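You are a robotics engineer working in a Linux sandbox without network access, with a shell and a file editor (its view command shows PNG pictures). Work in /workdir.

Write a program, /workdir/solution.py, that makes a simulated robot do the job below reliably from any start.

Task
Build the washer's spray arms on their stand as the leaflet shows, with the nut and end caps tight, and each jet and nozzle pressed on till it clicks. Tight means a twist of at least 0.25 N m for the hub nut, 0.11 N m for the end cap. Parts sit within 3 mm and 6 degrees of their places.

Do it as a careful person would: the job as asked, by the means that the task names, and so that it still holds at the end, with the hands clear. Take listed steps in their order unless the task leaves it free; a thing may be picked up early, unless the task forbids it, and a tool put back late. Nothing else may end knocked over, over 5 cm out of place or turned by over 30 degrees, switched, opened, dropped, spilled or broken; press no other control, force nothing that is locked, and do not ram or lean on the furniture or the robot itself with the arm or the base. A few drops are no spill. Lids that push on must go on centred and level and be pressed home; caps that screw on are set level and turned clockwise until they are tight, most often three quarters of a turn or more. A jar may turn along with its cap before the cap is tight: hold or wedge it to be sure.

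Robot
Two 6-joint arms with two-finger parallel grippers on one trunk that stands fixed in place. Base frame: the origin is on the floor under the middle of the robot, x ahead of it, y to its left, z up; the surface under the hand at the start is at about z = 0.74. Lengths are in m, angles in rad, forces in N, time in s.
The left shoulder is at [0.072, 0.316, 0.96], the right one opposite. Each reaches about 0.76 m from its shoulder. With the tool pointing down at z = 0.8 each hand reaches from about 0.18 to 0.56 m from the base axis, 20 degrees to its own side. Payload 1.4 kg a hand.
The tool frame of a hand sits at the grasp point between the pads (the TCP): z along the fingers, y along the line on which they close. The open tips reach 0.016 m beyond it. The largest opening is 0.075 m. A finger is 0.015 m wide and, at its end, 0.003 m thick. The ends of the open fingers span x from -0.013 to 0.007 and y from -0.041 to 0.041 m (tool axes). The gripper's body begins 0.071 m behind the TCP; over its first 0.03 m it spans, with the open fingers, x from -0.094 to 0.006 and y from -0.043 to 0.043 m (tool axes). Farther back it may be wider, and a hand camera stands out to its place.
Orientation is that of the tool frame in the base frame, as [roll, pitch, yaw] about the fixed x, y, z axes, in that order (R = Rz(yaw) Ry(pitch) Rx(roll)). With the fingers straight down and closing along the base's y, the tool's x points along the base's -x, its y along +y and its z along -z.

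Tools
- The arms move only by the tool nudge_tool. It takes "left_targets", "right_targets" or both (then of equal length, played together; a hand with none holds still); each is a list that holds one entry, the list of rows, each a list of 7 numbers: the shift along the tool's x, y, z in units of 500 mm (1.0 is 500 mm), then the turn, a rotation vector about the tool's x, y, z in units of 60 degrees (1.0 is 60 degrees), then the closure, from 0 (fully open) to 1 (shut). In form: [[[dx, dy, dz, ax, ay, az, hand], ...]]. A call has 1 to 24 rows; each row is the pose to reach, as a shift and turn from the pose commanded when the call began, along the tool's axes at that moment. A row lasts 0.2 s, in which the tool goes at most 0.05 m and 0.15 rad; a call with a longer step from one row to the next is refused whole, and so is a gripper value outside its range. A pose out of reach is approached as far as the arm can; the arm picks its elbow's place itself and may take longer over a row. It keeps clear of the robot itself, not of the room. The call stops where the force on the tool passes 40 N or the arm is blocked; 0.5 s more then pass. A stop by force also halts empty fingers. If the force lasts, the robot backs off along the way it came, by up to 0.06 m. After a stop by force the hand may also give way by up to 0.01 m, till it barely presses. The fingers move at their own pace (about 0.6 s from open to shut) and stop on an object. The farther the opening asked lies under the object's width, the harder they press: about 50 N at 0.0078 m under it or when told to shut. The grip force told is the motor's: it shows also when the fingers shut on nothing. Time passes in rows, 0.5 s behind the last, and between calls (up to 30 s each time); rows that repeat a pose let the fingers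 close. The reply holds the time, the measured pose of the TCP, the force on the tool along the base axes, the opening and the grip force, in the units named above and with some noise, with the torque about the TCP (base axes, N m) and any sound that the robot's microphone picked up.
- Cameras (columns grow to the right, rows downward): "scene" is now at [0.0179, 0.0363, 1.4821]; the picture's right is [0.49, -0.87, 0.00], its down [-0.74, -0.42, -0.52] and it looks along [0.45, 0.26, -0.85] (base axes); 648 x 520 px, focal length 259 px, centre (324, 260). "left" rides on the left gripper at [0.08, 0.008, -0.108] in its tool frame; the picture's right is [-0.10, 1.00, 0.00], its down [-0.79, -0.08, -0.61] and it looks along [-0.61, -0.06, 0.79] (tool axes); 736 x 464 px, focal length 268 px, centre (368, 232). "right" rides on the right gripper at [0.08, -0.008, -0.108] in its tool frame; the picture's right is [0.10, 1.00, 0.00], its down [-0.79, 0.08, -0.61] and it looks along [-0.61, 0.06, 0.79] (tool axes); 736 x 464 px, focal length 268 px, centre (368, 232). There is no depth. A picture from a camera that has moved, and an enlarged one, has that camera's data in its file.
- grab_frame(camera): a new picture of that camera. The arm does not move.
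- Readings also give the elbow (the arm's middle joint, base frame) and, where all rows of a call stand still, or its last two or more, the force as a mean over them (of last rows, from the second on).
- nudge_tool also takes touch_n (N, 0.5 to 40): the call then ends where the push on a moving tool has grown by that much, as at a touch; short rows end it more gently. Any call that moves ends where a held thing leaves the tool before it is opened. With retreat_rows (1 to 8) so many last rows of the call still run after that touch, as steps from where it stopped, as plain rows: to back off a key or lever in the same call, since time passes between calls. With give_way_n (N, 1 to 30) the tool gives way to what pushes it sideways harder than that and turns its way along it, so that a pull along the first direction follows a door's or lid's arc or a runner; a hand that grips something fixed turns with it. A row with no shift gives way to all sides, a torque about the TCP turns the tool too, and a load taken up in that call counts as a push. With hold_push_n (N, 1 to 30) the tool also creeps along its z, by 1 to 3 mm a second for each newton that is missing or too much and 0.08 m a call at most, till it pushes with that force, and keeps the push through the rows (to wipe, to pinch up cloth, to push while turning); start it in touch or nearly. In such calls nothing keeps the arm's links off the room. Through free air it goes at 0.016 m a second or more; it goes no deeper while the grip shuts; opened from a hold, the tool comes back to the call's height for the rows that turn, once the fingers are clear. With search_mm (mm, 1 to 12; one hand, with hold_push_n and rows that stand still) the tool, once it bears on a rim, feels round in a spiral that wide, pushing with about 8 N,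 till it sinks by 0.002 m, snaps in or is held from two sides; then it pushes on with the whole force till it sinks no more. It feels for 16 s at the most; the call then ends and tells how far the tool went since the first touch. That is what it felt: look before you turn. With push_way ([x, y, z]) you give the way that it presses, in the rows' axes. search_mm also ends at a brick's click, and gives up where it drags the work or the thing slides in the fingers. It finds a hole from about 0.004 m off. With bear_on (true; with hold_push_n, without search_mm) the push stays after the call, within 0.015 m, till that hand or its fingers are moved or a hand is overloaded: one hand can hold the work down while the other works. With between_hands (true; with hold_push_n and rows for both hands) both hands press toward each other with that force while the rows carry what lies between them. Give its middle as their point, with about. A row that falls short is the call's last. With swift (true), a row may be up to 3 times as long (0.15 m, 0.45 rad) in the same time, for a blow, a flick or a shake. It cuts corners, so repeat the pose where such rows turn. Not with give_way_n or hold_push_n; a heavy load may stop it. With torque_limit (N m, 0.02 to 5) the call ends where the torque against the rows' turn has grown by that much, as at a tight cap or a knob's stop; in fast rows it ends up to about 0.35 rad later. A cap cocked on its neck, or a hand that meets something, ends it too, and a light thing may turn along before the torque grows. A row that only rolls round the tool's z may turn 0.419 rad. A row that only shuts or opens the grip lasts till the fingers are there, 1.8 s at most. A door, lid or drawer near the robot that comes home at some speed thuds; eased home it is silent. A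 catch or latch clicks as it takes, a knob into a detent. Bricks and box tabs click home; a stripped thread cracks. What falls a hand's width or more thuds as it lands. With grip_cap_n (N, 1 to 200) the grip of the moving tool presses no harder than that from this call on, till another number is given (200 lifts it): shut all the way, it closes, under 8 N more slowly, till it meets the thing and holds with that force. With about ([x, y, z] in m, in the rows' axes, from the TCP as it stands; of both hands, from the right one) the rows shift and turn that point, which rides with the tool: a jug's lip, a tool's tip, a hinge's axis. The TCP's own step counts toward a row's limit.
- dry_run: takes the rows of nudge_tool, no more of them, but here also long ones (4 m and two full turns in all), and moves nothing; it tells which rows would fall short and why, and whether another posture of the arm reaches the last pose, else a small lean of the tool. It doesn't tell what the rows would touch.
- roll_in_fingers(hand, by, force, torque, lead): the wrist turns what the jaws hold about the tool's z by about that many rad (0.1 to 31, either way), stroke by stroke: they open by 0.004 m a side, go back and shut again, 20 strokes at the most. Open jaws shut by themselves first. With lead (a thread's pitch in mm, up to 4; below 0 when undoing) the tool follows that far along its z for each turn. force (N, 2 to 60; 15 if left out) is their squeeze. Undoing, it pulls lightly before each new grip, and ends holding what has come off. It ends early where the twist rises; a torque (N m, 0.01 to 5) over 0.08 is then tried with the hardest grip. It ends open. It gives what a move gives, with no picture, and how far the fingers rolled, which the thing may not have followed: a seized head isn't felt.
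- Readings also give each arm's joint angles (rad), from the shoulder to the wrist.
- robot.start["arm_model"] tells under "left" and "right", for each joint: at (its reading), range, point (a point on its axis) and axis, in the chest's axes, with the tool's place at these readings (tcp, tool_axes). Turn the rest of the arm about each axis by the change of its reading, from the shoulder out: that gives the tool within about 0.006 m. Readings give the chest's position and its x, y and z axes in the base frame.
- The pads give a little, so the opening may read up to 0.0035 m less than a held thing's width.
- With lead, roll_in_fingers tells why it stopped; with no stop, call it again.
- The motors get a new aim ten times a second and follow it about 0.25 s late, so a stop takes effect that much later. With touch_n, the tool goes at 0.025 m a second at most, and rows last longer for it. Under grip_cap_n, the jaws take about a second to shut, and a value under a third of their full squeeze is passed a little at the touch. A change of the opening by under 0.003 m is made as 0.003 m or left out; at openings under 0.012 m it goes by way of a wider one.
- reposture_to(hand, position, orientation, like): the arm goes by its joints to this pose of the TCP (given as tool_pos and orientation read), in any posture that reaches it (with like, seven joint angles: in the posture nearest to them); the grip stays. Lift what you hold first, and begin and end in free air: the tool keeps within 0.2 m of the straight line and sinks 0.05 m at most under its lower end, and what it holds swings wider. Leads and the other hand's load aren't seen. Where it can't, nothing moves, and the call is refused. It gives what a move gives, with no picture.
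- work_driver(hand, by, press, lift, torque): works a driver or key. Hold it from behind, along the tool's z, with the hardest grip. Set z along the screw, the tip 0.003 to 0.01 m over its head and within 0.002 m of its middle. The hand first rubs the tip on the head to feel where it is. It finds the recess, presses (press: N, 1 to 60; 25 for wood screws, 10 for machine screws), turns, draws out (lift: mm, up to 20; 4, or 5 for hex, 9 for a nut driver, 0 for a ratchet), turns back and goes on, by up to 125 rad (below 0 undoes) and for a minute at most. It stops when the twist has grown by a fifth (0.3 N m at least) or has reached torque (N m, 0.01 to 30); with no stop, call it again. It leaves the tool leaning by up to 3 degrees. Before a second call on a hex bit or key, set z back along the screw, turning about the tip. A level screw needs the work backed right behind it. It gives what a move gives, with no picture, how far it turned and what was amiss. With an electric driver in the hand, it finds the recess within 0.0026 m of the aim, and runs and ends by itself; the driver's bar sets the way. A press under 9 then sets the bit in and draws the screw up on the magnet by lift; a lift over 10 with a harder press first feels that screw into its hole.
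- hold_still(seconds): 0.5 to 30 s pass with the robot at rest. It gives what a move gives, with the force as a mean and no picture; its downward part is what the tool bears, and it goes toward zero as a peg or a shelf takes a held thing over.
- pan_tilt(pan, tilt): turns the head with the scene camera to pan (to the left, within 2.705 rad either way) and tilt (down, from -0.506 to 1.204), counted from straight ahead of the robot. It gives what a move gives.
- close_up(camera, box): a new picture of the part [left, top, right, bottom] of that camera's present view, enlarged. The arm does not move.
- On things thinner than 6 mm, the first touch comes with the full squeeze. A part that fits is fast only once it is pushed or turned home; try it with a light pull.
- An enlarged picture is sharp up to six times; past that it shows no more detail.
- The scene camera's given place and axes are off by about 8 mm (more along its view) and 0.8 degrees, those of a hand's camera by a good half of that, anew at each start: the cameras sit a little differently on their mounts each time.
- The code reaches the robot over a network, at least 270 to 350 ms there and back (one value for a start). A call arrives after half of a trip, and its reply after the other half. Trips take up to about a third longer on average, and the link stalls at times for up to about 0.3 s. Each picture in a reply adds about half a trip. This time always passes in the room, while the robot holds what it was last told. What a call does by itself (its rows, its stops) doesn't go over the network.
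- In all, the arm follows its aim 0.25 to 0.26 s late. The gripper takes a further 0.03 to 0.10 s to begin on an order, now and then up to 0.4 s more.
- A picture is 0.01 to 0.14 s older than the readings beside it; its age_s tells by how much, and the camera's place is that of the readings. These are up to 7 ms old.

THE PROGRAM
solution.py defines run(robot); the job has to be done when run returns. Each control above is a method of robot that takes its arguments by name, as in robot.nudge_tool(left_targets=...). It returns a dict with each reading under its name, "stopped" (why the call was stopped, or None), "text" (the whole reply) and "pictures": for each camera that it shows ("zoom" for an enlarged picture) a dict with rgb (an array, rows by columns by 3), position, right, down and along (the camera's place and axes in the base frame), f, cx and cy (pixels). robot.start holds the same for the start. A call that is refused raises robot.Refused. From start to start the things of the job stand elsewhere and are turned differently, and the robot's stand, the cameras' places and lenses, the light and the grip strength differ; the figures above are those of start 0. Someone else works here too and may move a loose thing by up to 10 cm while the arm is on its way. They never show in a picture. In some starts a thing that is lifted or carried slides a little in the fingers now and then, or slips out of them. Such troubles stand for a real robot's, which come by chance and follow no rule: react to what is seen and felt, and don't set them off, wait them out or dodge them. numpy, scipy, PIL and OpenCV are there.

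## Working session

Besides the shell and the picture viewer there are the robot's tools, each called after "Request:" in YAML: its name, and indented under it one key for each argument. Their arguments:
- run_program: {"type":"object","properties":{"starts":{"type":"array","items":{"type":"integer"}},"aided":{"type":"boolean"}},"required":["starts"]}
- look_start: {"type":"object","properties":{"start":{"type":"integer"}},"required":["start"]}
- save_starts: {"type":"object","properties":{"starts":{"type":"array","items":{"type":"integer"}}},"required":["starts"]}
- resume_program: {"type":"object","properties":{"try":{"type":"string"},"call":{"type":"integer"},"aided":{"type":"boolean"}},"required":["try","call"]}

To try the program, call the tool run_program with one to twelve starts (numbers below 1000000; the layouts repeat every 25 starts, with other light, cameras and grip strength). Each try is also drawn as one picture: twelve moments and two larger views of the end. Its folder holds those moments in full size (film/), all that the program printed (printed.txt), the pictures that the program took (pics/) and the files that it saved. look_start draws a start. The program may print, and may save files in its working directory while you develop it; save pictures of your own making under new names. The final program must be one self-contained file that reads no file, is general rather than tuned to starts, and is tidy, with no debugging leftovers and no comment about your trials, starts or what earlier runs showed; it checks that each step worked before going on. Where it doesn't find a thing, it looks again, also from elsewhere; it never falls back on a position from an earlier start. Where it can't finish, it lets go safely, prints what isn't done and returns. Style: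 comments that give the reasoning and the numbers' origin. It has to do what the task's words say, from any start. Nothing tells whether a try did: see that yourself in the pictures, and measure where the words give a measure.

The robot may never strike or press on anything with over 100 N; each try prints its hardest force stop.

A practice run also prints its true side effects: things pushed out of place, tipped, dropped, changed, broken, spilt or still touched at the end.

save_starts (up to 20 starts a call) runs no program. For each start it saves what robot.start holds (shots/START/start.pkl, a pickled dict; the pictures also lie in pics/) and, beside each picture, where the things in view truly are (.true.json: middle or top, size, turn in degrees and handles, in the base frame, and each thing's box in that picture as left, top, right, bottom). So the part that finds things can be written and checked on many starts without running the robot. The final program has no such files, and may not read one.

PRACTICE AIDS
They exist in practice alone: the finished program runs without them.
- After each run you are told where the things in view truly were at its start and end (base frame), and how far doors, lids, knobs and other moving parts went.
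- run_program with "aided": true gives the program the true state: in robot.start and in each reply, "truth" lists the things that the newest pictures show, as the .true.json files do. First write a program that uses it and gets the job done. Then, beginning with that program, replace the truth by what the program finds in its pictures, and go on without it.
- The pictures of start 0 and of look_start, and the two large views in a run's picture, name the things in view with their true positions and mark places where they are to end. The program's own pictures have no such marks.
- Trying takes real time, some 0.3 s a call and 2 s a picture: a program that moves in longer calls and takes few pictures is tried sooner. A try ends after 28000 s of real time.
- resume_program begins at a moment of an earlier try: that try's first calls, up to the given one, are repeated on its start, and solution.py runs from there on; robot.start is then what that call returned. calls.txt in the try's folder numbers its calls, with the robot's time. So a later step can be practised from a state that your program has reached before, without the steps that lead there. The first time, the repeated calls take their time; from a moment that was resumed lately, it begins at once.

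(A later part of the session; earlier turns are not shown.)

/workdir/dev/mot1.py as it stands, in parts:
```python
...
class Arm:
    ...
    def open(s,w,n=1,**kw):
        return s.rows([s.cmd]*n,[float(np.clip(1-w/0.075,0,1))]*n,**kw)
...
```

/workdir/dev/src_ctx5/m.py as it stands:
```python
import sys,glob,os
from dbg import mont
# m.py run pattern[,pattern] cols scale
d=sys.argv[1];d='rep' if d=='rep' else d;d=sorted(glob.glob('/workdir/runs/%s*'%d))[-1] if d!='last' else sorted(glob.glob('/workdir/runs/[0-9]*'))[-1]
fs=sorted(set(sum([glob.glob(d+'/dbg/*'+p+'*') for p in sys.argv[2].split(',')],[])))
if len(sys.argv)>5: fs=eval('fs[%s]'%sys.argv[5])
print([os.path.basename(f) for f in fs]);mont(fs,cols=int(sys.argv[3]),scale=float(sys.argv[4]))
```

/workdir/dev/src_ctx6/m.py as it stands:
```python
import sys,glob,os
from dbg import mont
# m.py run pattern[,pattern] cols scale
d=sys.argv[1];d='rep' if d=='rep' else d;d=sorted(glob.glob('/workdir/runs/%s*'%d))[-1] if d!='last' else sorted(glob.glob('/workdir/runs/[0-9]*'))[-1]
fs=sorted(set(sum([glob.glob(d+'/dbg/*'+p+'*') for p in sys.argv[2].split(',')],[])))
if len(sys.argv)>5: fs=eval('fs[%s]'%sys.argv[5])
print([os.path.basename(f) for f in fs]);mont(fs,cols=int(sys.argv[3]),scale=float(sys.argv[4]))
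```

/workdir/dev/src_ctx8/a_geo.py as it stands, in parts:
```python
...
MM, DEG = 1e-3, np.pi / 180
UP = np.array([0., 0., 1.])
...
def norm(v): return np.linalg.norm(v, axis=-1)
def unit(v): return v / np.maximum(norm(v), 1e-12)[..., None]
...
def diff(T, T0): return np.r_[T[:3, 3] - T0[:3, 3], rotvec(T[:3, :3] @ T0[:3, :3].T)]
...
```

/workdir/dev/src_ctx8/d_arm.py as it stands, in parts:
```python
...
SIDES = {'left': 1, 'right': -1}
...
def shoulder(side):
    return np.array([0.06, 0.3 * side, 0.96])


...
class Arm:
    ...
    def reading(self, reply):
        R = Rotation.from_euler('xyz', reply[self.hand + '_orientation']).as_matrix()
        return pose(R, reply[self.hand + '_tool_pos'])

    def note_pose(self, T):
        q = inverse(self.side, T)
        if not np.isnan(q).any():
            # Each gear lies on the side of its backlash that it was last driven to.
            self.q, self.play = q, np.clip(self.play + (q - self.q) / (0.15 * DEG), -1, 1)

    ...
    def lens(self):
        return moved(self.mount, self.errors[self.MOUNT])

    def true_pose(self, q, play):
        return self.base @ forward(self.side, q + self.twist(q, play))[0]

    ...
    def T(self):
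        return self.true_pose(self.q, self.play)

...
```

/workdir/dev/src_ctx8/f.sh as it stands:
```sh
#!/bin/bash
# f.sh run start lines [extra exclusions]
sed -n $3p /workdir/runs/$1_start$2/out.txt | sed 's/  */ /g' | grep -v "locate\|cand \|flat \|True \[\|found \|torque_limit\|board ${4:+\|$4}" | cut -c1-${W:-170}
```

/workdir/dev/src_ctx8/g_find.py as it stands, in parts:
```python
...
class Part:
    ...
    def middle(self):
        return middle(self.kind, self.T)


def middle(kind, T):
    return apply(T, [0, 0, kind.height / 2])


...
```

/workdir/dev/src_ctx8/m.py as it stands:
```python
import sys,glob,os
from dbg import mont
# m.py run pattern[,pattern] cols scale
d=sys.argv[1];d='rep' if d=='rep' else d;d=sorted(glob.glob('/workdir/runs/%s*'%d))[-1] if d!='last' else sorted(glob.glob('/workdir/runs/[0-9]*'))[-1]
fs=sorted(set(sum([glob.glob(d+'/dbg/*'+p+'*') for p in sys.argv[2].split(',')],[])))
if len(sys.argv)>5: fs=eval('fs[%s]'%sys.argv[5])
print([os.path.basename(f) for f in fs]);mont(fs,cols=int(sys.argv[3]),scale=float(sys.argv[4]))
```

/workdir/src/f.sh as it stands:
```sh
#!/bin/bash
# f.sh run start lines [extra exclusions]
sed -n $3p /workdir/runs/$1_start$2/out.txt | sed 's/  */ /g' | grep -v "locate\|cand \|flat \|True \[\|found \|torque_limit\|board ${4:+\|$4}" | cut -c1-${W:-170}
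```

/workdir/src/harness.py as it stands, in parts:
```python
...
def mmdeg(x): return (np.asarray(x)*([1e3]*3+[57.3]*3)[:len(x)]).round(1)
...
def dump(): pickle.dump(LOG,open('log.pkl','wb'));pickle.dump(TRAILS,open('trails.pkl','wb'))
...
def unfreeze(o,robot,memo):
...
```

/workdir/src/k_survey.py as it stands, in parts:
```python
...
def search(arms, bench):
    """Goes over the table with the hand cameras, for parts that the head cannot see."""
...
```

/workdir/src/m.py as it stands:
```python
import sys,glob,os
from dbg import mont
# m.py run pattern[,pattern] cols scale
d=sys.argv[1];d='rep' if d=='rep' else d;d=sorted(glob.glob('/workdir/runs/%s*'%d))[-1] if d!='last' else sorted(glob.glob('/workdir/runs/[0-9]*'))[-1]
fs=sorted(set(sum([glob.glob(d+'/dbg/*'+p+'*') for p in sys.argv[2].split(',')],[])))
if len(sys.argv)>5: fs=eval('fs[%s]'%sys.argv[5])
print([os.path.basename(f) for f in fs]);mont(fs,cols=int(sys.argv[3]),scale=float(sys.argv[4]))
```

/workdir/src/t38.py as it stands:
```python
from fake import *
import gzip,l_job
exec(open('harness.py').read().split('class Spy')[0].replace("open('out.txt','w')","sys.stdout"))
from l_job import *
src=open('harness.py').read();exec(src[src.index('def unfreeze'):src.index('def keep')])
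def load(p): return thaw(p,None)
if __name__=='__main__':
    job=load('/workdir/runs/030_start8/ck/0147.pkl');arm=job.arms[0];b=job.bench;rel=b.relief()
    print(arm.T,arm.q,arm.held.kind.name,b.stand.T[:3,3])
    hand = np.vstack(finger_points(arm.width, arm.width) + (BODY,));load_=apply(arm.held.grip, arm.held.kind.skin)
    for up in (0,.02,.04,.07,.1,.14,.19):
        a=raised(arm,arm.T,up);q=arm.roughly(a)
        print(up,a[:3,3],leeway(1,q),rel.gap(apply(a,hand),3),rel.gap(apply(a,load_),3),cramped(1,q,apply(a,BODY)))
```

```bash
cd /workdir/src; python m.py 031_start14 0341_1,0347_1,0363_1 2 1
```

```text
['0341_128_seat_0.84.jpg', '0341_130_seat_0.84.jpg', '0347_134_seat_0.76.jpg', '0347_136_seat_0.76.jpg', '0363_145_seat_0.39.jpg', '0363_147_seat_0.39.jpg']
```

View /workdir/pics/a.png

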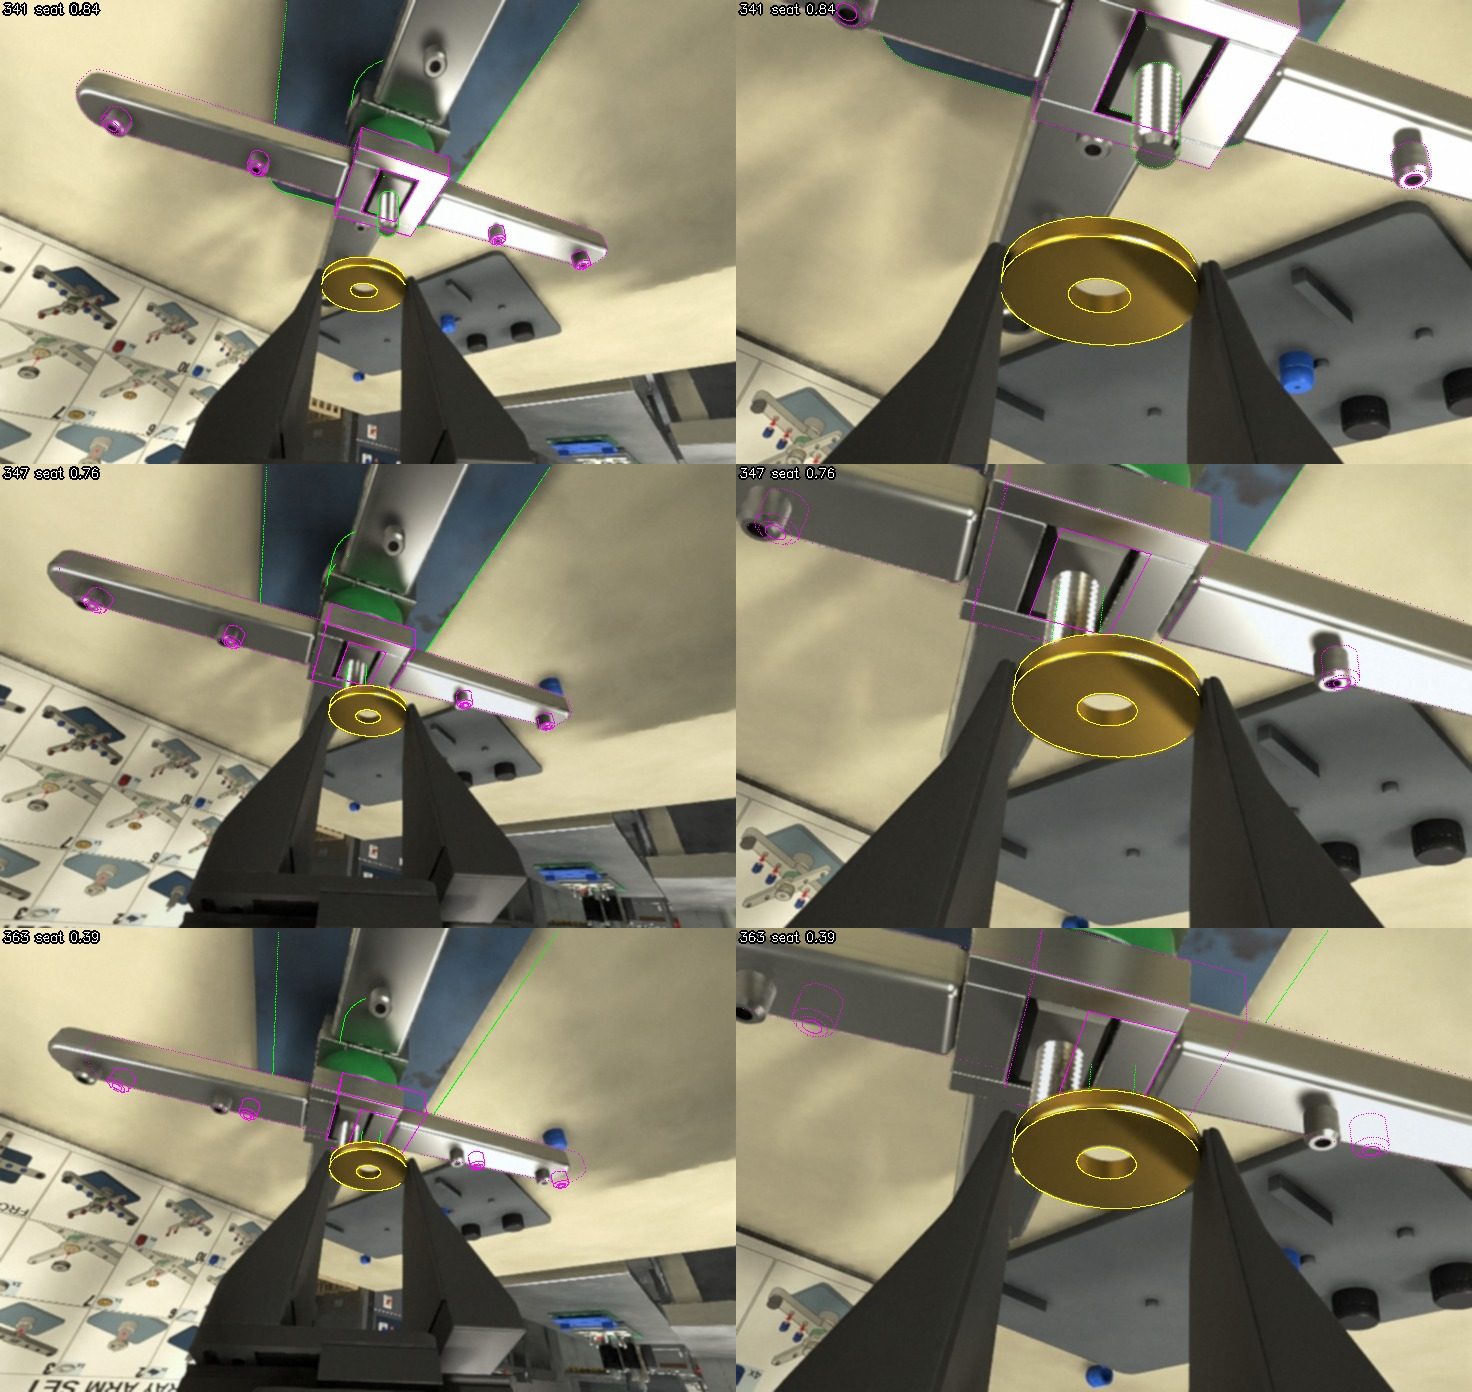

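```bash
cd /workdir/src; cat > t42.py <<'E'
from t38 import *
job=load('/workdir/runs/031_start14/ck/0324.pkl');arm=job.arms[1]
L=pickle.load(open('/workdir/runs/031_start14/log.pkl','rb'))
print(arm.errors[:6]/DEG,arm.errors[6:18])
for n,name,kw,r in L:
    if 336<=n<=380:
        tr={t['name']:t for t in r.get('truth') or []}
        if 'right_tool_pos' in r:
            arm.note_pose(arm.reading(r))
            print(n,name,(arm.q/DEG).round(1),np.round(np.array(r['right_joint angles'])/DEG,1),arm.T[:3,3],r['right_force'])
        elif tr:
            print(n,name,[(k,v['centre']) for k,v in tr.items() if 'washer' in k or 'stand' in k or 'rinse' in k])
E
python t42.py
```

```text
[ 0.0108 -0.2915 -0.0045 -5.644   0.8218  1.9183] [ 0.0073  0.0024  0.0014 -0.0036 -0.002   0.0003 -0.0282  0.009   0.0001 -0.0087 -0.007  -0.    ]
336 nudge_tool [ 6.4 47.  87.3 32.5  0.9  6.1] [ 6.3 47.   0.  87.3 32.4 91.   6.1] [ 0.4956 -0.2413  0.7711] [-3.8, 0.0, 2.0]
337 nudge_tool [ 6.3 43.2 84.4 39.6  1.1  6. ] [ 6.3 43.2  0.  84.4 39.6 91.1  6.1] [ 0.4947 -0.2412  0.8088] [1.4, -0.4, -3.9]
338 close_up [('arm stand', [0.364, 0.115, 0.802]), ('rinse arm', [0.364, 0.114, 0.839]), ('thrust washer', [0.504, -0.249, 0.799]), ('rinse nozzle', [0.487, -0.167, 0.757])]
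339 nudge_tool [52.  53.4 42.7 69.4  2.2  3.9] [52.  53.5  0.  42.4 69.5 92.2  3.8] [0.3577 0.1176 0.9056] [1.9, -0.4, 2.5]
340 close_up [('arm stand', [0.364, 0.115, 0.802]), ('rinse arm', [0.364, 0.114, 0.839]), ('thrust washer', [0.372, 0.111, 0.894]), ('rinse nozzle', [0.487, -0.167, 0.757])]
341 close_up [('arm stand', [0.364, 0.115, 0.802]), ('rinse arm', [0.364, 0.114, 0.839]), ('thrust washer', [0.372, 0.111, 0.893]), ('rinse nozzle', [0.487, -0.167, 0.757])]
342 close_up [('arm stand', [0.364, 0.115, 0.802]), ('rinse arm', [0.364, 0.114, 0.839]), ('thrust washer', [0.372, 0.111, 0.893]), ('rinse nozzle', [0.487, -0.167, 0.757])]
343 nudge_tool [53.4 52.6 50.1 63.7  2.4  5.6] [53.4 52.7  0.  50.  63.8 92.4  5.6] [0.3445 0.1221 0.8784] [9.1, 10.6, 0.8]
344 nudge_tool [53.4 52.1 49.8 64.   2.3  5.5] [53.4 52.1  0.  49.8 63.9 92.3  5.6] [0.3451 0.1231 0.884 ] [5.3, 5.9, -1.7]
345 nudge_tool [53.4 52.3 49.3 64.1  3.5  5.6] [53.4 52.2  0.  49.4 64.  93.6  5.6] [0.3486 0.1221 0.8853] [-3.4, -3.7, -2.3]
346 close_up [('arm stand', [0.364, 0.115, 0.802]), ('rinse arm', [0.364, 0.114, 0.839]), ('thrust washer', [0.354, 0.118, 0.874]), ('rinse nozzle', [0.487, -0.167, 0.757])]
347 close_up [('arm stand', [0.364, 0.115, 0.802]), ('rinse arm', [0.364, 0.114, 0.839]), ('thrust washer', [0.354, 0.118, 0.874]), ('rinse nozzle', [0.487, -0.167, 0.757])]
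348 nudge_tool [53.4 52.2 47.7 63.9  6.   5.8] [53.5 52.2  0.  47.7 64.  96.   5.7] [0.358  0.1237 0.8946] [-3.6, -5.2, -2.9]
349 nudge_tool [53.4 52.2 47.5 64.   6.   4.3] [53.4 52.2  0.  47.5 63.9 96.   4.2] [0.359  0.1233 0.8956] [1.8, 1.2, -0.2]
350 nudge_tool [53.6 53.3 47.8 63.9  6.2  4.3] [53.6 53.4  0.  47.5 64.1 96.1  4.3] [0.3574 0.1222 0.8852] [-2.8, -2.4, 1.4]
351 nudge_tool [53.8 54.6 47.1 64.5  6.3  4.4] [53.8 54.6  0.  47.1 64.5 96.3  4.3] [0.3554 0.1221 0.8764] [-6.0, -7.7, 4.8]
352 nudge_tool [53.8 54.6 47.3 64.4  6.2  4.3] [53.8 54.7  0.  47.1 64.5 96.3  4.3] [0.3552 0.122  0.8761] [-6.0, -8.5, 7.0]
353 nudge_tool [53.7 54.5 47.2 64.3  6.1  4.2] [53.7 54.6  0.  47.1 64.4 96.1  4.2] [0.3557 0.1223 0.8768] [4.9, 5.8, 3.6]
354 close_up [('arm stand', [0.364, 0.115, 0.802]), ('rinse arm', [0.364, 0.114, 0.839]), ('thrust washer', [0.365, 0.117, 0.865]), ('rinse nozzle', [0.487, -0.167, 0.757])]
355 nudge_tool [52.2 53.8 47.9 64.6  2.7  4.6] [52.2 53.7  0.  48.  64.5 92.8  4.7] [0.3565 0.1183 0.879 ] [7.9, 10.2, 0.2]
356 nudge_tool [51.8 54.6 40.9 70.8  2.4  5. ] [51.8 54.7  0.  40.8 70.9 92.3  5. ] [0.3575 0.1171 0.9032] [6.2, 8.5, -0.3]
357 close_up [('arm stand', [0.364, 0.115, 0.802]), ('rinse arm', [0.364, 0.114, 0.839]), ('thrust washer', [0.375, 0.109, 0.89]), ('rinse nozzle', [0.487, -0.167, 0.757])]
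358 close_up [('arm stand', [0.364, 0.115, 0.802]), ('rinse arm', [0.364, 0.114, 0.839]), ('thrust washer', [0.375, 0.109, 0.89]), ('rinse nozzle', [0.487, -0.167, 0.757])]
359 close_up [('arm stand', [0.364, 0.115, 0.802]), ('rinse arm', [0.364, 0.114, 0.839]), ('thrust washer', [0.375, 0.109, 0.89]), ('rinse nozzle', [0.487, -0.167, 0.757])]
360 nudge_tool [53.7 50.8 52.9 61.5  2.7  5.8] [53.7 50.8  0.  52.9 61.5 92.8  5.8] [0.3432 0.1234 0.8819] [7.0, 11.4, 1.1]
361 nudge_tool [53.8 50.9 52.7 61.7  4.4  8.5] [53.8 50.8  0.  52.9 61.6 94.3  8.5] [0.345  0.1225 0.8817] [4.0, 4.8, 0.5]
362 close_up [('arm stand', [0.364, 0.115, 0.802]), ('rinse arm', [0.364, 0.114, 0.839]), ('thrust washer', [0.351, 0.119, 0.87]), ('rinse nozzle', [0.487, -0.167, 0.757])]
363 close_up [('arm stand', [0.364, 0.115, 0.802]), ('rinse arm', [0.364, 0.114, 0.839]), ('thrust washer', [0.351, 0.119, 0.87]), ('rinse nozzle', [0.487, -0.167, 0.757])]
364 nudge_tool [53.7 51.3 49.3 61.9  4.2  6.6] [53.7 51.3  0.  49.3 62.  94.1  6.7] [0.3533 0.1315 0.8962] [-1.6, -2.5, -3.6]
365 nudge_tool [53.7 52.5 49.4 62.   4.2  6.7] [53.8 52.5  0.  49.3 62.1 94.3  6.7] [0.3522 0.13   0.885 ] [-2.9, -2.8, 1.5]
366 nudge_tool [53.9 53.6 49.2 62.2  4.4  6.7] [53.9 53.6  0.  49.2 62.2 94.4  6.7] [0.3504 0.1293 0.8759] [-4.3, -6.6, 5.2]
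367 nudge_tool [54.  53.8 48.8 62.5  4.5  6.7] [53.9 53.8  0.  48.9 62.4 94.5  6.7] [0.3503 0.1294 0.8755] [-3.1, -4.3, 7.8]
368 nudge_tool [54.  53.8 48.6 62.5  4.3  6.7] [54.  53.8  0.  48.7 62.5 94.3  6.7] [0.3507 0.1299 0.8766] [2.9, 2.6, 1.5]
369 close_up [('arm stand', [0.364, 0.115, 0.802]), ('rinse arm', [0.364, 0.114, 0.839]), ('thrust washer', [0.357, 0.126, 0.865]), ('rinse nozzle', [0.487, -0.167, 0.757])]
370 nudge_tool [53.5 53.8 48.6 62.6  3.3  5.6] [53.5 53.7  0.  48.7 62.5 93.3  5.6] [0.3508 0.1297 0.8771] [2.0, 6.7, -1.8]
371 nudge_tool [52.5 52.6 42.1 68.9  2.4  5.2] [52.5 52.7  0.  41.8 69.1 92.4  5.2] [0.356  0.1256 0.9158] [8.9, 12.0, 2.2]
372 close_up [('arm stand', [0.364, 0.115, 0.802]), ('rinse arm', [0.364, 0.114, 0.839]), ('thrust washer', [0.369, 0.12, 0.904]), ('rinse nozzle', [0.487, -0.167, 0.757])]
373 close_up [('arm stand', [0.364, 0.115, 0.802]), ('rinse arm', [0.364, 0.114, 0.839]), ('thrust washer', [0.369, 0.12, 0.904]), ('rinse nozzle', [0.487, -0.167, 0.757])]
374 close_up [('arm stand', [0.364, 0.115, 0.802]), ('rinse arm', [0.364, 0.114, 0.839]), ('thrust washer', [0.369, 0.12, 0.904]), ('rinse nozzle', [0.487, -0.167, 0.757])]
375 nudge_tool [52.  49.5 55.2 59.3  2.   4.8] [52.1 49.4  0.  55.4 59.2 92.   4.9] [0.3538 0.1166 0.883 ] [9.3, 9.7, 1.3]
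376 nudge_tool [52.1 49.6 55.1 59.4  2.1 10.5] [52.1 49.5  0.  55.3 59.2 92.1 10.5] [0.351  0.1199 0.8829] [5.9, 6.6, 1.0]
377 close_up [('arm stand', [0.364, 0.115, 0.802]), ('rinse arm', [0.364, 0.114, 0.839]), ('thrust washer', [0.359, 0.115, 0.872]), ('rinse nozzle', [0.487, -0.167, 0.757])]
378 close_up [('arm stand', [0.364, 0.115, 0.802]), ('rinse arm', [0.364, 0.114, 0.839]), ('thrust washer', [0.359, 0.115, 0.872]), ('rinse nozzle', [0.487, -0.167, 0.757])]
379 nudge_tool [52.1 49.5 55.9 59.1  3.8 13.1] [52.  49.4  0.  55.9 59.1 93.8 13.1] [0.3519 0.117  0.8797] [4.3, 4.8, 0.4]
380 nudge_tool [52.1 49.6 55.7 59.2  3.8 12.7] [52.1 49.5  0.  55.8 59.1 93.8 12.7] [0.3522 0.1171 0.88  ] [0.0, 1.1, -1.2]
```

```bash
cd /workdir/src; cat > t42.py <<'E'
from t38 import *
import glob
for run in ('031_start14','031_start2','030_start0','030_start8','029_start1','029_start3','030_start13','031_start4'):
    f=sorted(glob.glob('/workdir/runs/%s/ck/*.pkl'%run))[-1]
    job=load(f)
    for arm in job.arms:
        res=[]
        for q,play,stand,rel,W in arm.sightings:
            m=diff(stand,arm.true_pose(q,play)@arm.lens@rel);res.append(np.r_[mmdeg(m),norm(W@m)])
        res=np.array(res)
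        print(run,arm.hand,len(res),'rms',np.sqrt((res**2).mean(0)).round(1),'off',(arm.errors[:6]/DEG).round(1),'base',mmdeg(arm.errors[12:18]),'bl',(arm.errors[24:]/DEG).round(2))
        if run=='031_start14' and arm.hand=='right':
            for r,s in zip(res,arm.sightings): print('    ',r.round(1),(s[0]/DEG).round(),s[1].round(1))
E
python t42.py; ./f.sh 031 14 '605,1300' 'settle\|dip\|stroke\|inspect\|hover\|shut\|grip\|bear\|post\|=== \|snap' | cut -c1-30,60-170 | head -80
```

```text
031_start14 left 10 rms [0.2 0.2 0.3 0.1 0.1 0.1 1. ] off [-0.3  0.2 -0.1  0.5 -1.2 -0.3] base [-0.6  6.5 -3.4  0.1 -0.9 -0. ] bl [0.19 0.05 0.   0.07 0.2  0.08]
031_start14 right 10 rms [ 5.3  2.6  0.8  0.1  0.2  0.4 13.9] off [ 0.  -0.3 -0.  -5.6  0.8  1.9] base [-28.2   9.    0.1  -0.5  -0.4  -0. ] bl [0.11 0.04 0.03 0.05 0.16 0.09]
     [-1.1  0.5  0.4 -0.2  0.1  0.2  3.1] [48. 26. 84. 38.  6.  1.] [ 1.   1.   0.6 -1.   1.   0.7]
     [ 0.2 -0.4  0.7 -0.1  0.  -0.   1.5] [ 40.  -2. 128.  14. -10. -30.] [-0.9 -1.   1.  -1.  -0.5 -0.8]
     [-0.   0.3 -0.6  0.1  0.3  0.   2.3] [ 48. -14. 142.  11.   0. -96.] [ 0.9 -1.   1.  -1.   0.4 -1. ]
     [ 0.1 -0.1 -0.2 -0.   0.1  0.   1.2] [ 64.  28.  89.  22.  28. -66.] [ 0.7  0.9 -1.   0.8  0.7  0.5]
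     [ 0.4  0.1  0.   0.1 -0.2 -0.1  1.9] [  41.   35.   63.   73.   -4. -103.] [-1.   0.9 -0.3 -0.2 -1.  -1. ]
     [16.8 -8.1 -2.2  0.1  0.2 -1.2 43.6] [ 46.  51.  39.  70. -11.  34.] [ 1.   0.7 -0.2 -1.  -0.7  1. ]
     [-0.1 -0.4 -0.3 -0.1 -0.1  0.   1.4] [40. 45. 57. 67.  4. 94.] [-1.  -0.7  0.8 -0.9  0.8  1. ]
     [ 0.5 -0.3  0.  -0.1 -0.2 -0.   1.6] [63. 24. 85. 25. 15. 68.] [ 1. -1.  1. -1.  1. -1.]
     [-0.8  0.4  0.5  0.2  0.   0.1  2.5] [ 50.   2. 139.  -9.   5. 101.] [-1.  -0.4  0.2 -0.5 -1.   0.8]
     [-0.   0.2 -0.2 -0.  -0.  -0.1  0.8] [ 31.  -5. 137.   4. -26.  39.] [-0.7 -0.6 -1.   0.9 -0.5 -0.8]
031_start2 left 10 rms [0.3 0.2 0.3 0.1 0.1 0.1 1.1] off [ 0.5  0.2  0.5 -0.1 -1.4 -1.1] base [-0.5 -0.4 -0.4 -0.1 -0.7  0. ] bl [ 0.18  0.03 -0.01  0.01  0.18  0.08]
031_start2 right 10 rms [0.6 0.7 0.4 0.1 0.1 0.1 2.6] off [ 1.5  0.4 -0.6  3.   1.8 -4. ] base [15.2  3.1 -1.8 -0.7 -0.2  0. ] bl [0.12 0.12 0.02 0.09 0.06 0.09]
030_start0 left 10 rms [0.2 0.3 0.2 0.1 0.  0.1 1. ] off [-0.3  0.4  0.1 -0.3  1.1 -0.9] base [12.9  5.8  0.7  0.2 -0.4 -0. ] bl [0.19 0.04 0.04 0.05 0.12 0.08]
030_start0 right 10 rms [0.5 0.5 0.3 0.1 0.1 0.1 1.9] off [-0.8 -0.3  0.6  1.8 -1.2 -0.5] base [18.2  3.  -1.6 -0.5 -0.6 -0. ] bl [0.13 0.06 0.02 0.02 0.13 0.07]
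030_start8 left 10 rms [0.4 0.4 0.4 0.1 0.1 0.1 1.6] off [-1.3 -0.   1.1 -0.4 -3.4 -2.3] base [ 9.5 -2.6  1.3 -0.  -0.6 -0. ] bl [0.15 0.04 0.04 0.06 0.16 0.08]
030_start8 right 10 rms [0.5 0.5 0.4 0.1 0.1 0.1 1.9] off [-0.7 -0.3 -0.3  3.2 -0.6 -3.6] base [14.1  2.9 -7.8 -0.1 -0.6 -0. ] bl [ 0.16  0.06 -0.02  0.07  0.18  0.1 ]
029_start1 left 10 rms [0.3 0.3 0.3 0.1 0.1 0.1 1.2] off [ 0.4  0.2 -0.4  1.6  2.  -3.8] base [10.1 13.7 -3.7  0.5 -0.9  0. ] bl [0.21 0.07 0.01 0.05 0.13 0.07]
029_start1 right 10 rms [1.3 0.9 0.9 0.1 0.2 0.2 4.4] off [-0.4 -0.4  0.2 -3.8 -0.9 -0.8] base [-13.8   8.4   3.5  -0.8  -0.   -0. ] bl [0.13 0.01 0.05 0.07 0.08 0.06]
029_start3 left 10 rms [0.4 0.4 0.4 0.1 0.1 0.1 1.8] off [ 0.3 -0.1 -0.   2.6 -0.9 -0.7] base [ 8.9 -1.6 -4.4  0.  -0.3  0. ] bl [0.17 0.05 0.05 0.08 0.16 0.08]
029_start3 right 10 rms [0.6 0.6 0.8 0.1 0.1 0.1 2.9] off [ 0.7 -0.4 -0.5  4.3  1.5 -1.1] base [13.4  2.5 -8.3 -0.2 -0.3  0. ] bl [0.13 0.1  0.1  0.05 0.12 0.1 ]
030_start13 left 6 rms [2.3 1.1 0.8 0.8 0.5 0.4 7.6] off [ 0.6  0.6 -0.   2.9  2.5 -1.7] base [ 9.8  5.8 -5.   0.5 -0.9  0. ] bl [ 0.1   0.04 -0.02  0.13  0.14  0.14]
030_start13 right 10 rms [0.6 0.7 1.1 0.1 0.2 0.1 3.7] off [ 0.8  0.9 -0.4 -4.1  2.6  0.3] base [-17.1   1.4  -0.9   0.4  -1.1   0. ] bl [0.17 0.04 0.03 0.04 0.16 0.13]
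031_start4 left 10 rms [0.6 0.5 0.4 0.  0.1 0.1 2.1] off [ 0.6  0.6  0.1  1.7  0.5 -3.9] base [ 8.3  5.  -3.9  0.2 -0.9  0. ] bl [0.16 0.08 0.06 0.05 0.14 0.1 ]
031_start4 right 10 rms [0.7 1.7 1.6 0.4 0.6 0.2 5.5] off [ 0.3  0.5 -0.1 -1.1 -0.4 -0.6] base [ 1.8  2.  -0.8 -0.6 -0.8  0. ] bl [0.15 0.05 0.02 0.05 0.13 0.08]
 put [-1.6 -3. 2.5 -0.5 0.7 0.
 plan thrust washer 3.8 left tne
 guide [0.66, 0.55, 0.51, 0.45. -2.1 -2.5 -0. -0.3 -0.5] sd [0.1 0.1 0.1 0.2 0.2 0. ]
 guide [0.62, 0.62, 0.46, 0.450.4 0.9 0.8 0.1 -0.3 -0. ] sd [0.1 0.1 0.1 0.1 0.2 0. ]
 entered [-1. 0.1 9.7] [-3.5, 
 lowered [0.1 1.1 1.1] [6.7, -
 guide [0.69, 0.55, 0.55, 0.430.6 -1. 0.2 -0. 0.1 -0.4] sd [0.1 0.1 0.1 0.1 0.2 0. ]
 mounted thrust washer 0.79 0.] [ 0.79 0.81 0.81 0.82 0.81 0.71 0.57 0.33 0.16 0.12 0.09 0.08 0.04 0.03 -0.01 -0.05 -0.06]
---- seat 5 hub nut
 plan hub nut 4.2 right tilts 
 guide [0.59, 0.54, 0.53, 0.4574, 0.62, 0.44, 0.59, 0.42, 0.5] [-10.7 7.2 0.3 -0.1 0.1 1. ] sd [0.1 0.1 0.1 0.1 0.2 0.1]
 guide [0.26, 0.31, 0.29, 0.275, 0.44, 0.49, 0.53, 0.42, 0.51] [ 8.3 0.6 -3.9 -0.1 0.1 -2. ] sd [0.1 0.1 0.2 0.2 0.2 0.1]
 entered [-0.4 0.6 20.3] [-8.9
 NOT ON 0
 guide [0.61, 0.57, 0.47, 0.461.3 -0.3 1.5 0.1 0.1 1.2] sd [0.1 0.1 0.1 0.1 0.2 0.1]
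 guide [0.47, 0.44, 0.44, 0.417.9 1.3 -0.9 -0.1 0.2 -0.5] sd [0.1 0.1 0.1 0.1 0.2 0.1]
 entered [-1.2 0.3 9.1] [-4.2,
 tighten left 230
 guide [0.37, 0.34, 0.33, 0.3236, 0.37, 0.37, 0.37, 0.42, 0.38] [11.1 2.6 10.4 -0.2 -0.1 -1.9] sd [0.2 0.2 0.4 0.3 0.3 0.1]
SETBACK the stand is not whereghten', 1923), ('check', 1862), ('see_mounted', 1763), ('see_seat', 1746)]
 tighten left 230
 guide [0.68, 0.62, 0.61, 0.591.4 0.3 -2.4 -0.4 0.2 -1.4] sd [0.1 0.1 0.3 0.2 0.2 0. ]
 mounted hub nut 0.81 0.87 [ 0 0.31 0.29 0.29 0.28 0.24 0.29 0.36 0.41 0.53 0.73 0.79 0.78 0.8 0.79 0.72 0.54]
 tight 6.32 turns
---- seat 6 end cap
 plan end cap 3.5 left tilts [
 guide [0.66, 0.63, 0.58, 0.552.6 1.1 -0.6 0.2 0.1 -0.9] sd [0.1 0.3 0.6 0.2 0.2 0.1]
 guide [0.66, 0.67, 0.63, 0.630.1 -0.3 0.2 -0. -0.2 0. ] sd [0.1 0.4 0.7 0.2 0.2 0.1]
 entered [0.8 0.3 5. ] [-3.7, 
 tighten left 170
 guide [0.63, 0.61, 0.6, 0.59,.1 0.3 -0.5 0.3 0.3 0.1] sd [0.1 0.1 0.2 0.2 0.1 0.1]
 mounted end cap 0.78 0.75 [-04 0.44 0.46 0.5 0.52 0.52 0.58 0.7 0.76 0.75 0.75 0.76 0.65 0.47 0.33 0.26 0.18]
 tight 3.02 turns
---- seat 7 end cap
 plan end cap 3.6 left tilts [
 guide [0.73, 0.7, 0.62, 0.62,7 0.5 -0.3 0.2 -0.1 -0.4] sd [0.1 0.1 0.2 0.2 0.1 0.1]
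 guide [0.69, 0.69, 0.6, 0.6, 8 -1.6 -0.3 -0.1 0. -0.2] sd [0.1 0.1 0.2 0.1 0.1 0.1]
 entered [0.3 0.6 4.9] [-8.0, 
 tighten left 230
 guide [0.71, 0.7, 0.67, 0.64,. 0.5 -0.5 0. 0. -0.1] sd [0.1 0.2 0.4 0.3 0.2 0.1]
 mounted end cap 0.72 0.74 [-0.41 0.44 0.5 0.5 0.51 0.62 0.7 0.71 0.72 0.71 0.71 0.56 0.41 0.31 0.22 0.18]
 tight 3.01 turns
---- seat 8 jet
 plan jet 4.1 left tilts [20, 
SETBACK the jet has been moved300), ('pick', 1560), ('approach', 1547)]
 truth [('arm stand', [0.364, ', [0.364, 0.115, 0.804], 0), ('arm spacer', [0.363, 0.116, 0.818], 0), ('rinse arm', [0.364, 0.115, 0.838], 0)
 plan jet 3.6 left tilts [5, 5
 guide [0.73, 0.71, 0.69, 0.620.7 -0.3 -1.3 0.3 -0. -0.1] sd [0.1 0.1 0.2 0.2 0.1 0.1]
 guide [0.74, 0.68, 0.67, 0.64.2 -0.4 1. -0.1 -0.1 -0.1] sd [0.1 0.1 0.2 0.2 0.1 0.1]
 entered [-0.2 1.4 0.5] [-2.0,
---- seat 9 jet
 plan jet 4.2 left tilts [5, 5
 guide [0.69, 0.61, 0.56, 0.51.2 1.1 -1.1 0.6 0. -0.4] sd [0.1 0.2 0.3 0.3 0.4 0.1]
 guide [0.41, 0.46, 0.44, 0.340.7 -0.5 0.3 0.4 0.3 -0.1] sd [0.1 0.2 0.4 0.4 0.5 0.1]
 entered [-0.3 0.4 1.6] [0.1, 
---- seat 10 jet
 plan jet 4.6 left tilts [5, 5
 guide [0.72, 0.66, 0.63, 0.630.1 0.8 -0.6 0.1 0.1 0.1] sd [0.1 0.1 0.2 0.2 0.2 0.1]
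 guide [0.76, 0.72, 0.54, 0.520.3 -0.7 0.1 -0.1 0.1 -0.1] sd [0.1 0.1 0.2 0.2 0.1 0. ]
 entered [-0.6 0.4 0.4] [-3.5,
---- seat 11 jet
 put [-4.5 -1.7 0.6 -0.8 0.7 0
 plan jet 11.2 left tilts [20,32 , -0.071 , 0.7495]), array([-0., -1., 0.]))
 put [-5.1 4. -0.1 1.1 0.9 -0.
 plan jet 7.8 right tilts [50,24, -0.14, 0.74]), array([0., 0., 1.]))
 put [-7.7 -1. 1.7 0.1 1.9 -0.
 plan jet 4.7 left tilts [20, 
 guide [0.72, 0.7, 0.69, 0.68,.3 0.8 -1.2 0.3 0.1 0.2] sd [0.3 0.1 0.6 0.2 0.3 0.1]
 guide [0.55, 0.59, 0.57, 0.5459, 0.63, 0.52, 0.68, 0.6, 0.44] [ 6.8 2.4 -6.3 -0.1 0.5 -0.3] sd [0.3 0.1 0.6 0.2 0.3 0.1]
 entered [ 4. -0.4 12.2] [-7.8
 NOT ON 0
 guide [0.76, 0.75, 0.74, 0.73.9 -3.1 -1.5 0.3 0.1 0.1] sd [0.3 0.1 0.6 0.2 0.3 0.1]
 guide [0.58, 0.61, 0.57, 0.56.2 0. 0.4 -0.1 0. -0.1] sd [0.3 0.1 0.6 0.2 0.3 0.1]
 entered [ 0.2 -0.6 -0.1] [-5.
---- seat 12 nozzle
 plan nozzle 4.1 right tilts [
 guide [0.57, 0.55, 0.51, 0.44.7 -0.1 -1.6 -0. 0.3 -2.3] sd [0.1 0.1 0.1 0.1 0.2 0.1]
 guide [0.59, 0.54, 0.54, 0.41.4 -0.1 0.1 -0.2 0.3 -0.1] sd [0.1 0.1 0.1 0.1 0.2 0.1]
 entered [-1.1 -0.8 6.7] [-9.4
---- seat 13 nozzle
```

```bash
cd /workdir/src; cat t34.py; cat > t43.py <<'E'
from t38 import *
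import glob,re
names={'bearing ring':'ring','wash arm':'wash arm','spacer':'spacer','rinse arm':'rinse arm','thrust washer':'washer','hub nut':'nut','end cap':'cap','jet':'jet','nozzle':'nozzle'}
rows=[]
for d in sorted(glob.glob('/workdir/runs/0[23][019]_start*')):
    if not re.search('029|030|031',d) or not os.path.exists(d+'/log.pkl'): continue
    L={n:(name,kw,r) for n,name,kw,r in pickle.load(open(d+'/log.pkl','rb'))}
    for f in sorted(glob.glob(d+'/views/*_grip.pkl')):
        v=pickle.load(open(f,'rb'));n=int(os.path.basename(f)[:4]);kind=unfreeze(v['kind'],None,{})
        if n not in L or not kind.round: continue
        name,kw,r=L[n];hand=kw['camera'];m=n
        while hand+'_joint angles' not in L[m][2]: m-=1
        q=np.array(L[m][2][hand+'_joint angles'])[[0,1,3,4,5,6]]/DEG;q[4]-=90
        X=middle(kind,v['pose']);c=[np.array(t['centre']) for t in r.get('truth') or [] if names[kind.name] in t['name']]
        if not c: continue
        e=min(c,key=lambda c:norm(c-X))-X
        if norm(e)>.04: continue
        rad=unit((X-shoulder(SIDES[hand]))*[1,1,0]);rows.append((d[-11:],hand,n,q,e/MM,np.array([e@rad,e@np.cross(UP,rad),e[2]])/MM))
pickle.dump(rows,open('/tmp/rows.pkl','wb'))
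for d in sorted({r[0] for r in rows}):
    for hand in SIDES:
        R=[r for r in rows if r[0]==d and r[1]==hand]
        if not R: continue
        E=np.array([r[4] for r in R]);med=np.median(E,0)
        print(d,hand,len(R),'median',med.round(1),'mad',np.median(abs(E-med),0).round(1))
        for r in R:
            if norm(r[4]-med)>5: print('      ',r[2],r[3].round(),(r[4]-med).round(1),r[5].round(1))
E
python t43.py
```

```text
from fake import *
import collections,os
NAME={K.name:n for n,K in KINDS.items()}
HALF={'stand':.0615,'wash arm':.015,'rinse arm':.011}
res=collections.defaultdict(list)
for d in sorted(sum([glob.glob('/workdir/runs/%s_start*'%r) for r in sys.argv[1].split(',')],[])):
    if not os.path.exists(d+'/log.pkl'): continue
    L={n:r for n,_,_,r in pickle.load(open(d+'/log.pkl','rb'))}
    for f in sorted(glob.glob(d+'/views/*_seat1.pkl')):
        n=int(f[-14:-10]);x=pickle.load(open(f,'rb'))
        if not x['held']: continue
        kind=[K for K in KINDS.values() if K.name==x['held'][1]][0]
        tr=(L[n-1].get('truth') or [])+(L[n].get('truth') or [])
        car='wash arm' if kind in(CAP,JET) else 'rinse arm' if kind is NOZZLE else 'stand'
        H=x['tool']@x['grip'];hm=apply(H,[0,0,{'wash arm':.015,'rinse arm':.011,'end cap':.0095,'bearing ring':.0045}.get(kind.name,kind.height/2)]);cm=apply(x['pose'],[0,0,HALF[car]])
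        tip=(x['pose']@x['seat'])[:3,3]
        if norm((hm-tip)[:2])>0.006 or hm[2]-tip[2]>{'end cap':.033,'jet':.031,'nozzle':.031}.get(kind.name,1): continue
        a=[t for t in tr if t['name']==NAME[kind.name] and norm(np.array(t['centre'])-hm)<.015];b=[t for t in tr if t['name']==NAME[car]]
        if not a or not b: continue
        ts=np.array(b[0]['centre']);yaw=b[0]['yaw']*DEG
        ax=rz(yaw)[:,0]*np.sign(rz(yaw)[:,0]@x['pose'][:3,0])
        # carrier yaw is only known to a degree: keep believed yaw
        e=(hm-cm)-(np.array(a[0]['centre'])-ts)
        ray=unit(hm-x['T'][:3,3]);side=x['tool'][:3,1];up=np.cross(ray,side)
        res[(kind.name,d[-12:].split('/')[-1].split('_')[0][-3:] if kind is CAP else '')].append([e@ray,e@side,e@up,e[2],norm(e[:2])])
        if len(sys.argv)>2 and kind.name==sys.argv[2]: print(d[14:],n,mmdeg(np.array([e@ray,e@side,e@up])),'tilt',round(angle_between(x['tool'][:3,2],-UP)/DEG))
for k,v in sorted(res.items()):
    v=np.array(v)*1e3;print(k,len(v),'mean ray,side,up,z,lat',v.mean(0).round(1),'sd',v.std(0).round(1))
/029_start1 left 22 median [-5.2 -9.1  0. ] mad [1.4 1.  1.3]
       177 [ 67.  39.  91.  38.  -3. -27.] [3.9 3.  1.5] [ 4.9 -3.8  1.5]
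/029_start1 right 14 median [-2.3 -5.6  0.2] mad [1.8 1.8 1.1]
       156 [-1. 69. 48. 16. -1. -1.] [-1.6  2.1 -5.8] [-3.9 -3.5 -5.6]
       870 [46. 53. 45. 65.  1.  1.] [-4.3 -3.8  2.6] [-11.4  -1.4   2.7]
       904 [ 56.  39.  69.  72.  -9. -64.] [ 0.9 -4.3  3.3] [-9.1 -4.3  3.4]
/029_start3 left 17 median [ 0.2 -1.7 -0.1] mad [0.9 1.2 0.9]
       95 [-17.  76.  25.  33.  -2.  -3.] [-6.9  4.7 -3. ] [-5.5  4.8 -3.1]
/029_start3 right 11 median [-0.6 -1.8  0.9] mad [0.4 0.6 0.6]
/030_start0 left 25 median [-13.3  -0.2  -0.1] mad [1.4 0.6 0.6]
/030_start0 right 7 median [-14.   -1.4  -0.4] mad [2.3 1.7 1.2]
       223 [10. 50. 77. 17. -3. -5.] [ 4.4  2.6 -1.5] [-9.2  2.8 -1.9]
       1000 [  8.  33. 105.  29.  17.  57.] [ 4.6  2.1 -0.7] [-9.3  1.4 -1.1]
/030_start8 left 20 median [-6.1  2.9 -0.5] mad [1.3 1.1 0.7]
       432 [ 66.  62.  42.  39. -20. -19.] [ 2.7 -4.1 -3.4] [-0.1 -3.7 -3.9]
       447 [ 66.  60.  44.  38. -20. -19.] [ 3.4 -3.3 -5. ] [-0.6 -2.7 -5.5]
       461 [ 66.  61.  45.  37. -20. -18.] [ 3.1 -4.3 -5.6] [ 0.3 -3.3 -6.1]
/030_start8 right 14 median [-5.2  3.   0.5] mad [1.  1.8 0.7]
/031_start2 left 24 median [-1.  -3.9 -0.2] mad [1.8 1.  0.9]
       149 [-27.  76.  28.  41. -20.  -1.] [ 5.7 -4.8 -0.8] [ 1.1 -9.8 -1. ]
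       456 [-30.  14. 132.  33. -11. -86.] [5.9 0.4 0.8] [ 2.3 -5.6  0.7]
       582 [-24.  53.  67.  56.   2.  23.] [ 6.2 -2.2 -0.8] [ 2.4 -7.6 -1. ]
       699 [-12.  52.  69.  55.  -1.  -0.] [ 4.2 -2.9 -0.1] [ 1.7 -7.3 -0.3]
       761 [-11.  72.  36.  31.   1.   0.] [ 3.6 -5.  -0.7] [ 0.8 -9.2 -0.8]
/031_start2 right 6 median [-4.1 -4.4  0.8] mad [2.3 0.2 1.6]
       210 [ 1. 70. 40. 34. -1.  6.] [-6.9 -1.7 -3.4] [-11.2  -5.5  -2.6]
029_start13 left 4 median [ 3.5 -2.8 -3. ] mad [2.6 1.7 0.3]
       100 [ -3.  49.  79.  41. -43. -76.] [ 2.8 -4.4  0.1] [ 7.1 -6.3 -3. ]
       104 [61. 58. 37. 54.  2. -2.] [-5.   1.7  0.5] [ 0.1 -1.9 -2.5]
029_start13 right 10 median [-0.8  1.2  0.8] mad [0.3 1.4 0.8]
       259 [-21.  79.  28.  25. -12. -12.] [  7.1  -8.1 -11.4] [  8.1  -4.5 -10.6]
       535 [50. 72. 31. 57. -9. -8.] [ 6.2 -3.6 -6.3] [ 1.2 -5.8 -5.5]
030_start13 left 7 median [ 0.8 -2.4 -0.4] mad [0.2 0.9 1.5]
030_start13 right 21 median [-1.   1.8  0.3] mad [0.8 1.3 1.3]
031_start14 left 21 median [ 2.5 -7.1  0.2] mad [0.5 1.1 0.8]
031_start14 right 19 median [ 4.6 -9.3 -0.1] mad [1.8 1.3 1. ]
       222 [ 7. 76. 33. 28.  2.  3.] [ 15.9 -19.6  -7. ] [ 16.8 -31.2  -7.1]
       342 [52. 54. 42. 69.  2.  4.] [ 5.1 -3.   0.1] [ -4.3 -15.1   0. ]
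       359 [52. 55. 41. 71.  2.  5.] [ 8.3 -3.9 -1.2] [ -3.2 -18.2  -1.3]
       453 [52. 55. 39. 73.  1.  4.] [ 9.4 -4.2 -0.7] [ -2.9 -19.2  -0.8]
       476 [52. 57. 36. 74.  0.  5.] [12.8 -4.6 -1.8] [ -1.4 -22.2  -1.9]
       1096 [ 3. 60. 57. 34.  0. -1.] [ 6.7 -7.2 -3.2] [ 10.4 -17.1  -3.3]
       1100 [65. 54. 47. 52. 10. 15.] [-6.1  1.5 -0.8] [-7.7 -1.8 -0.9]
```

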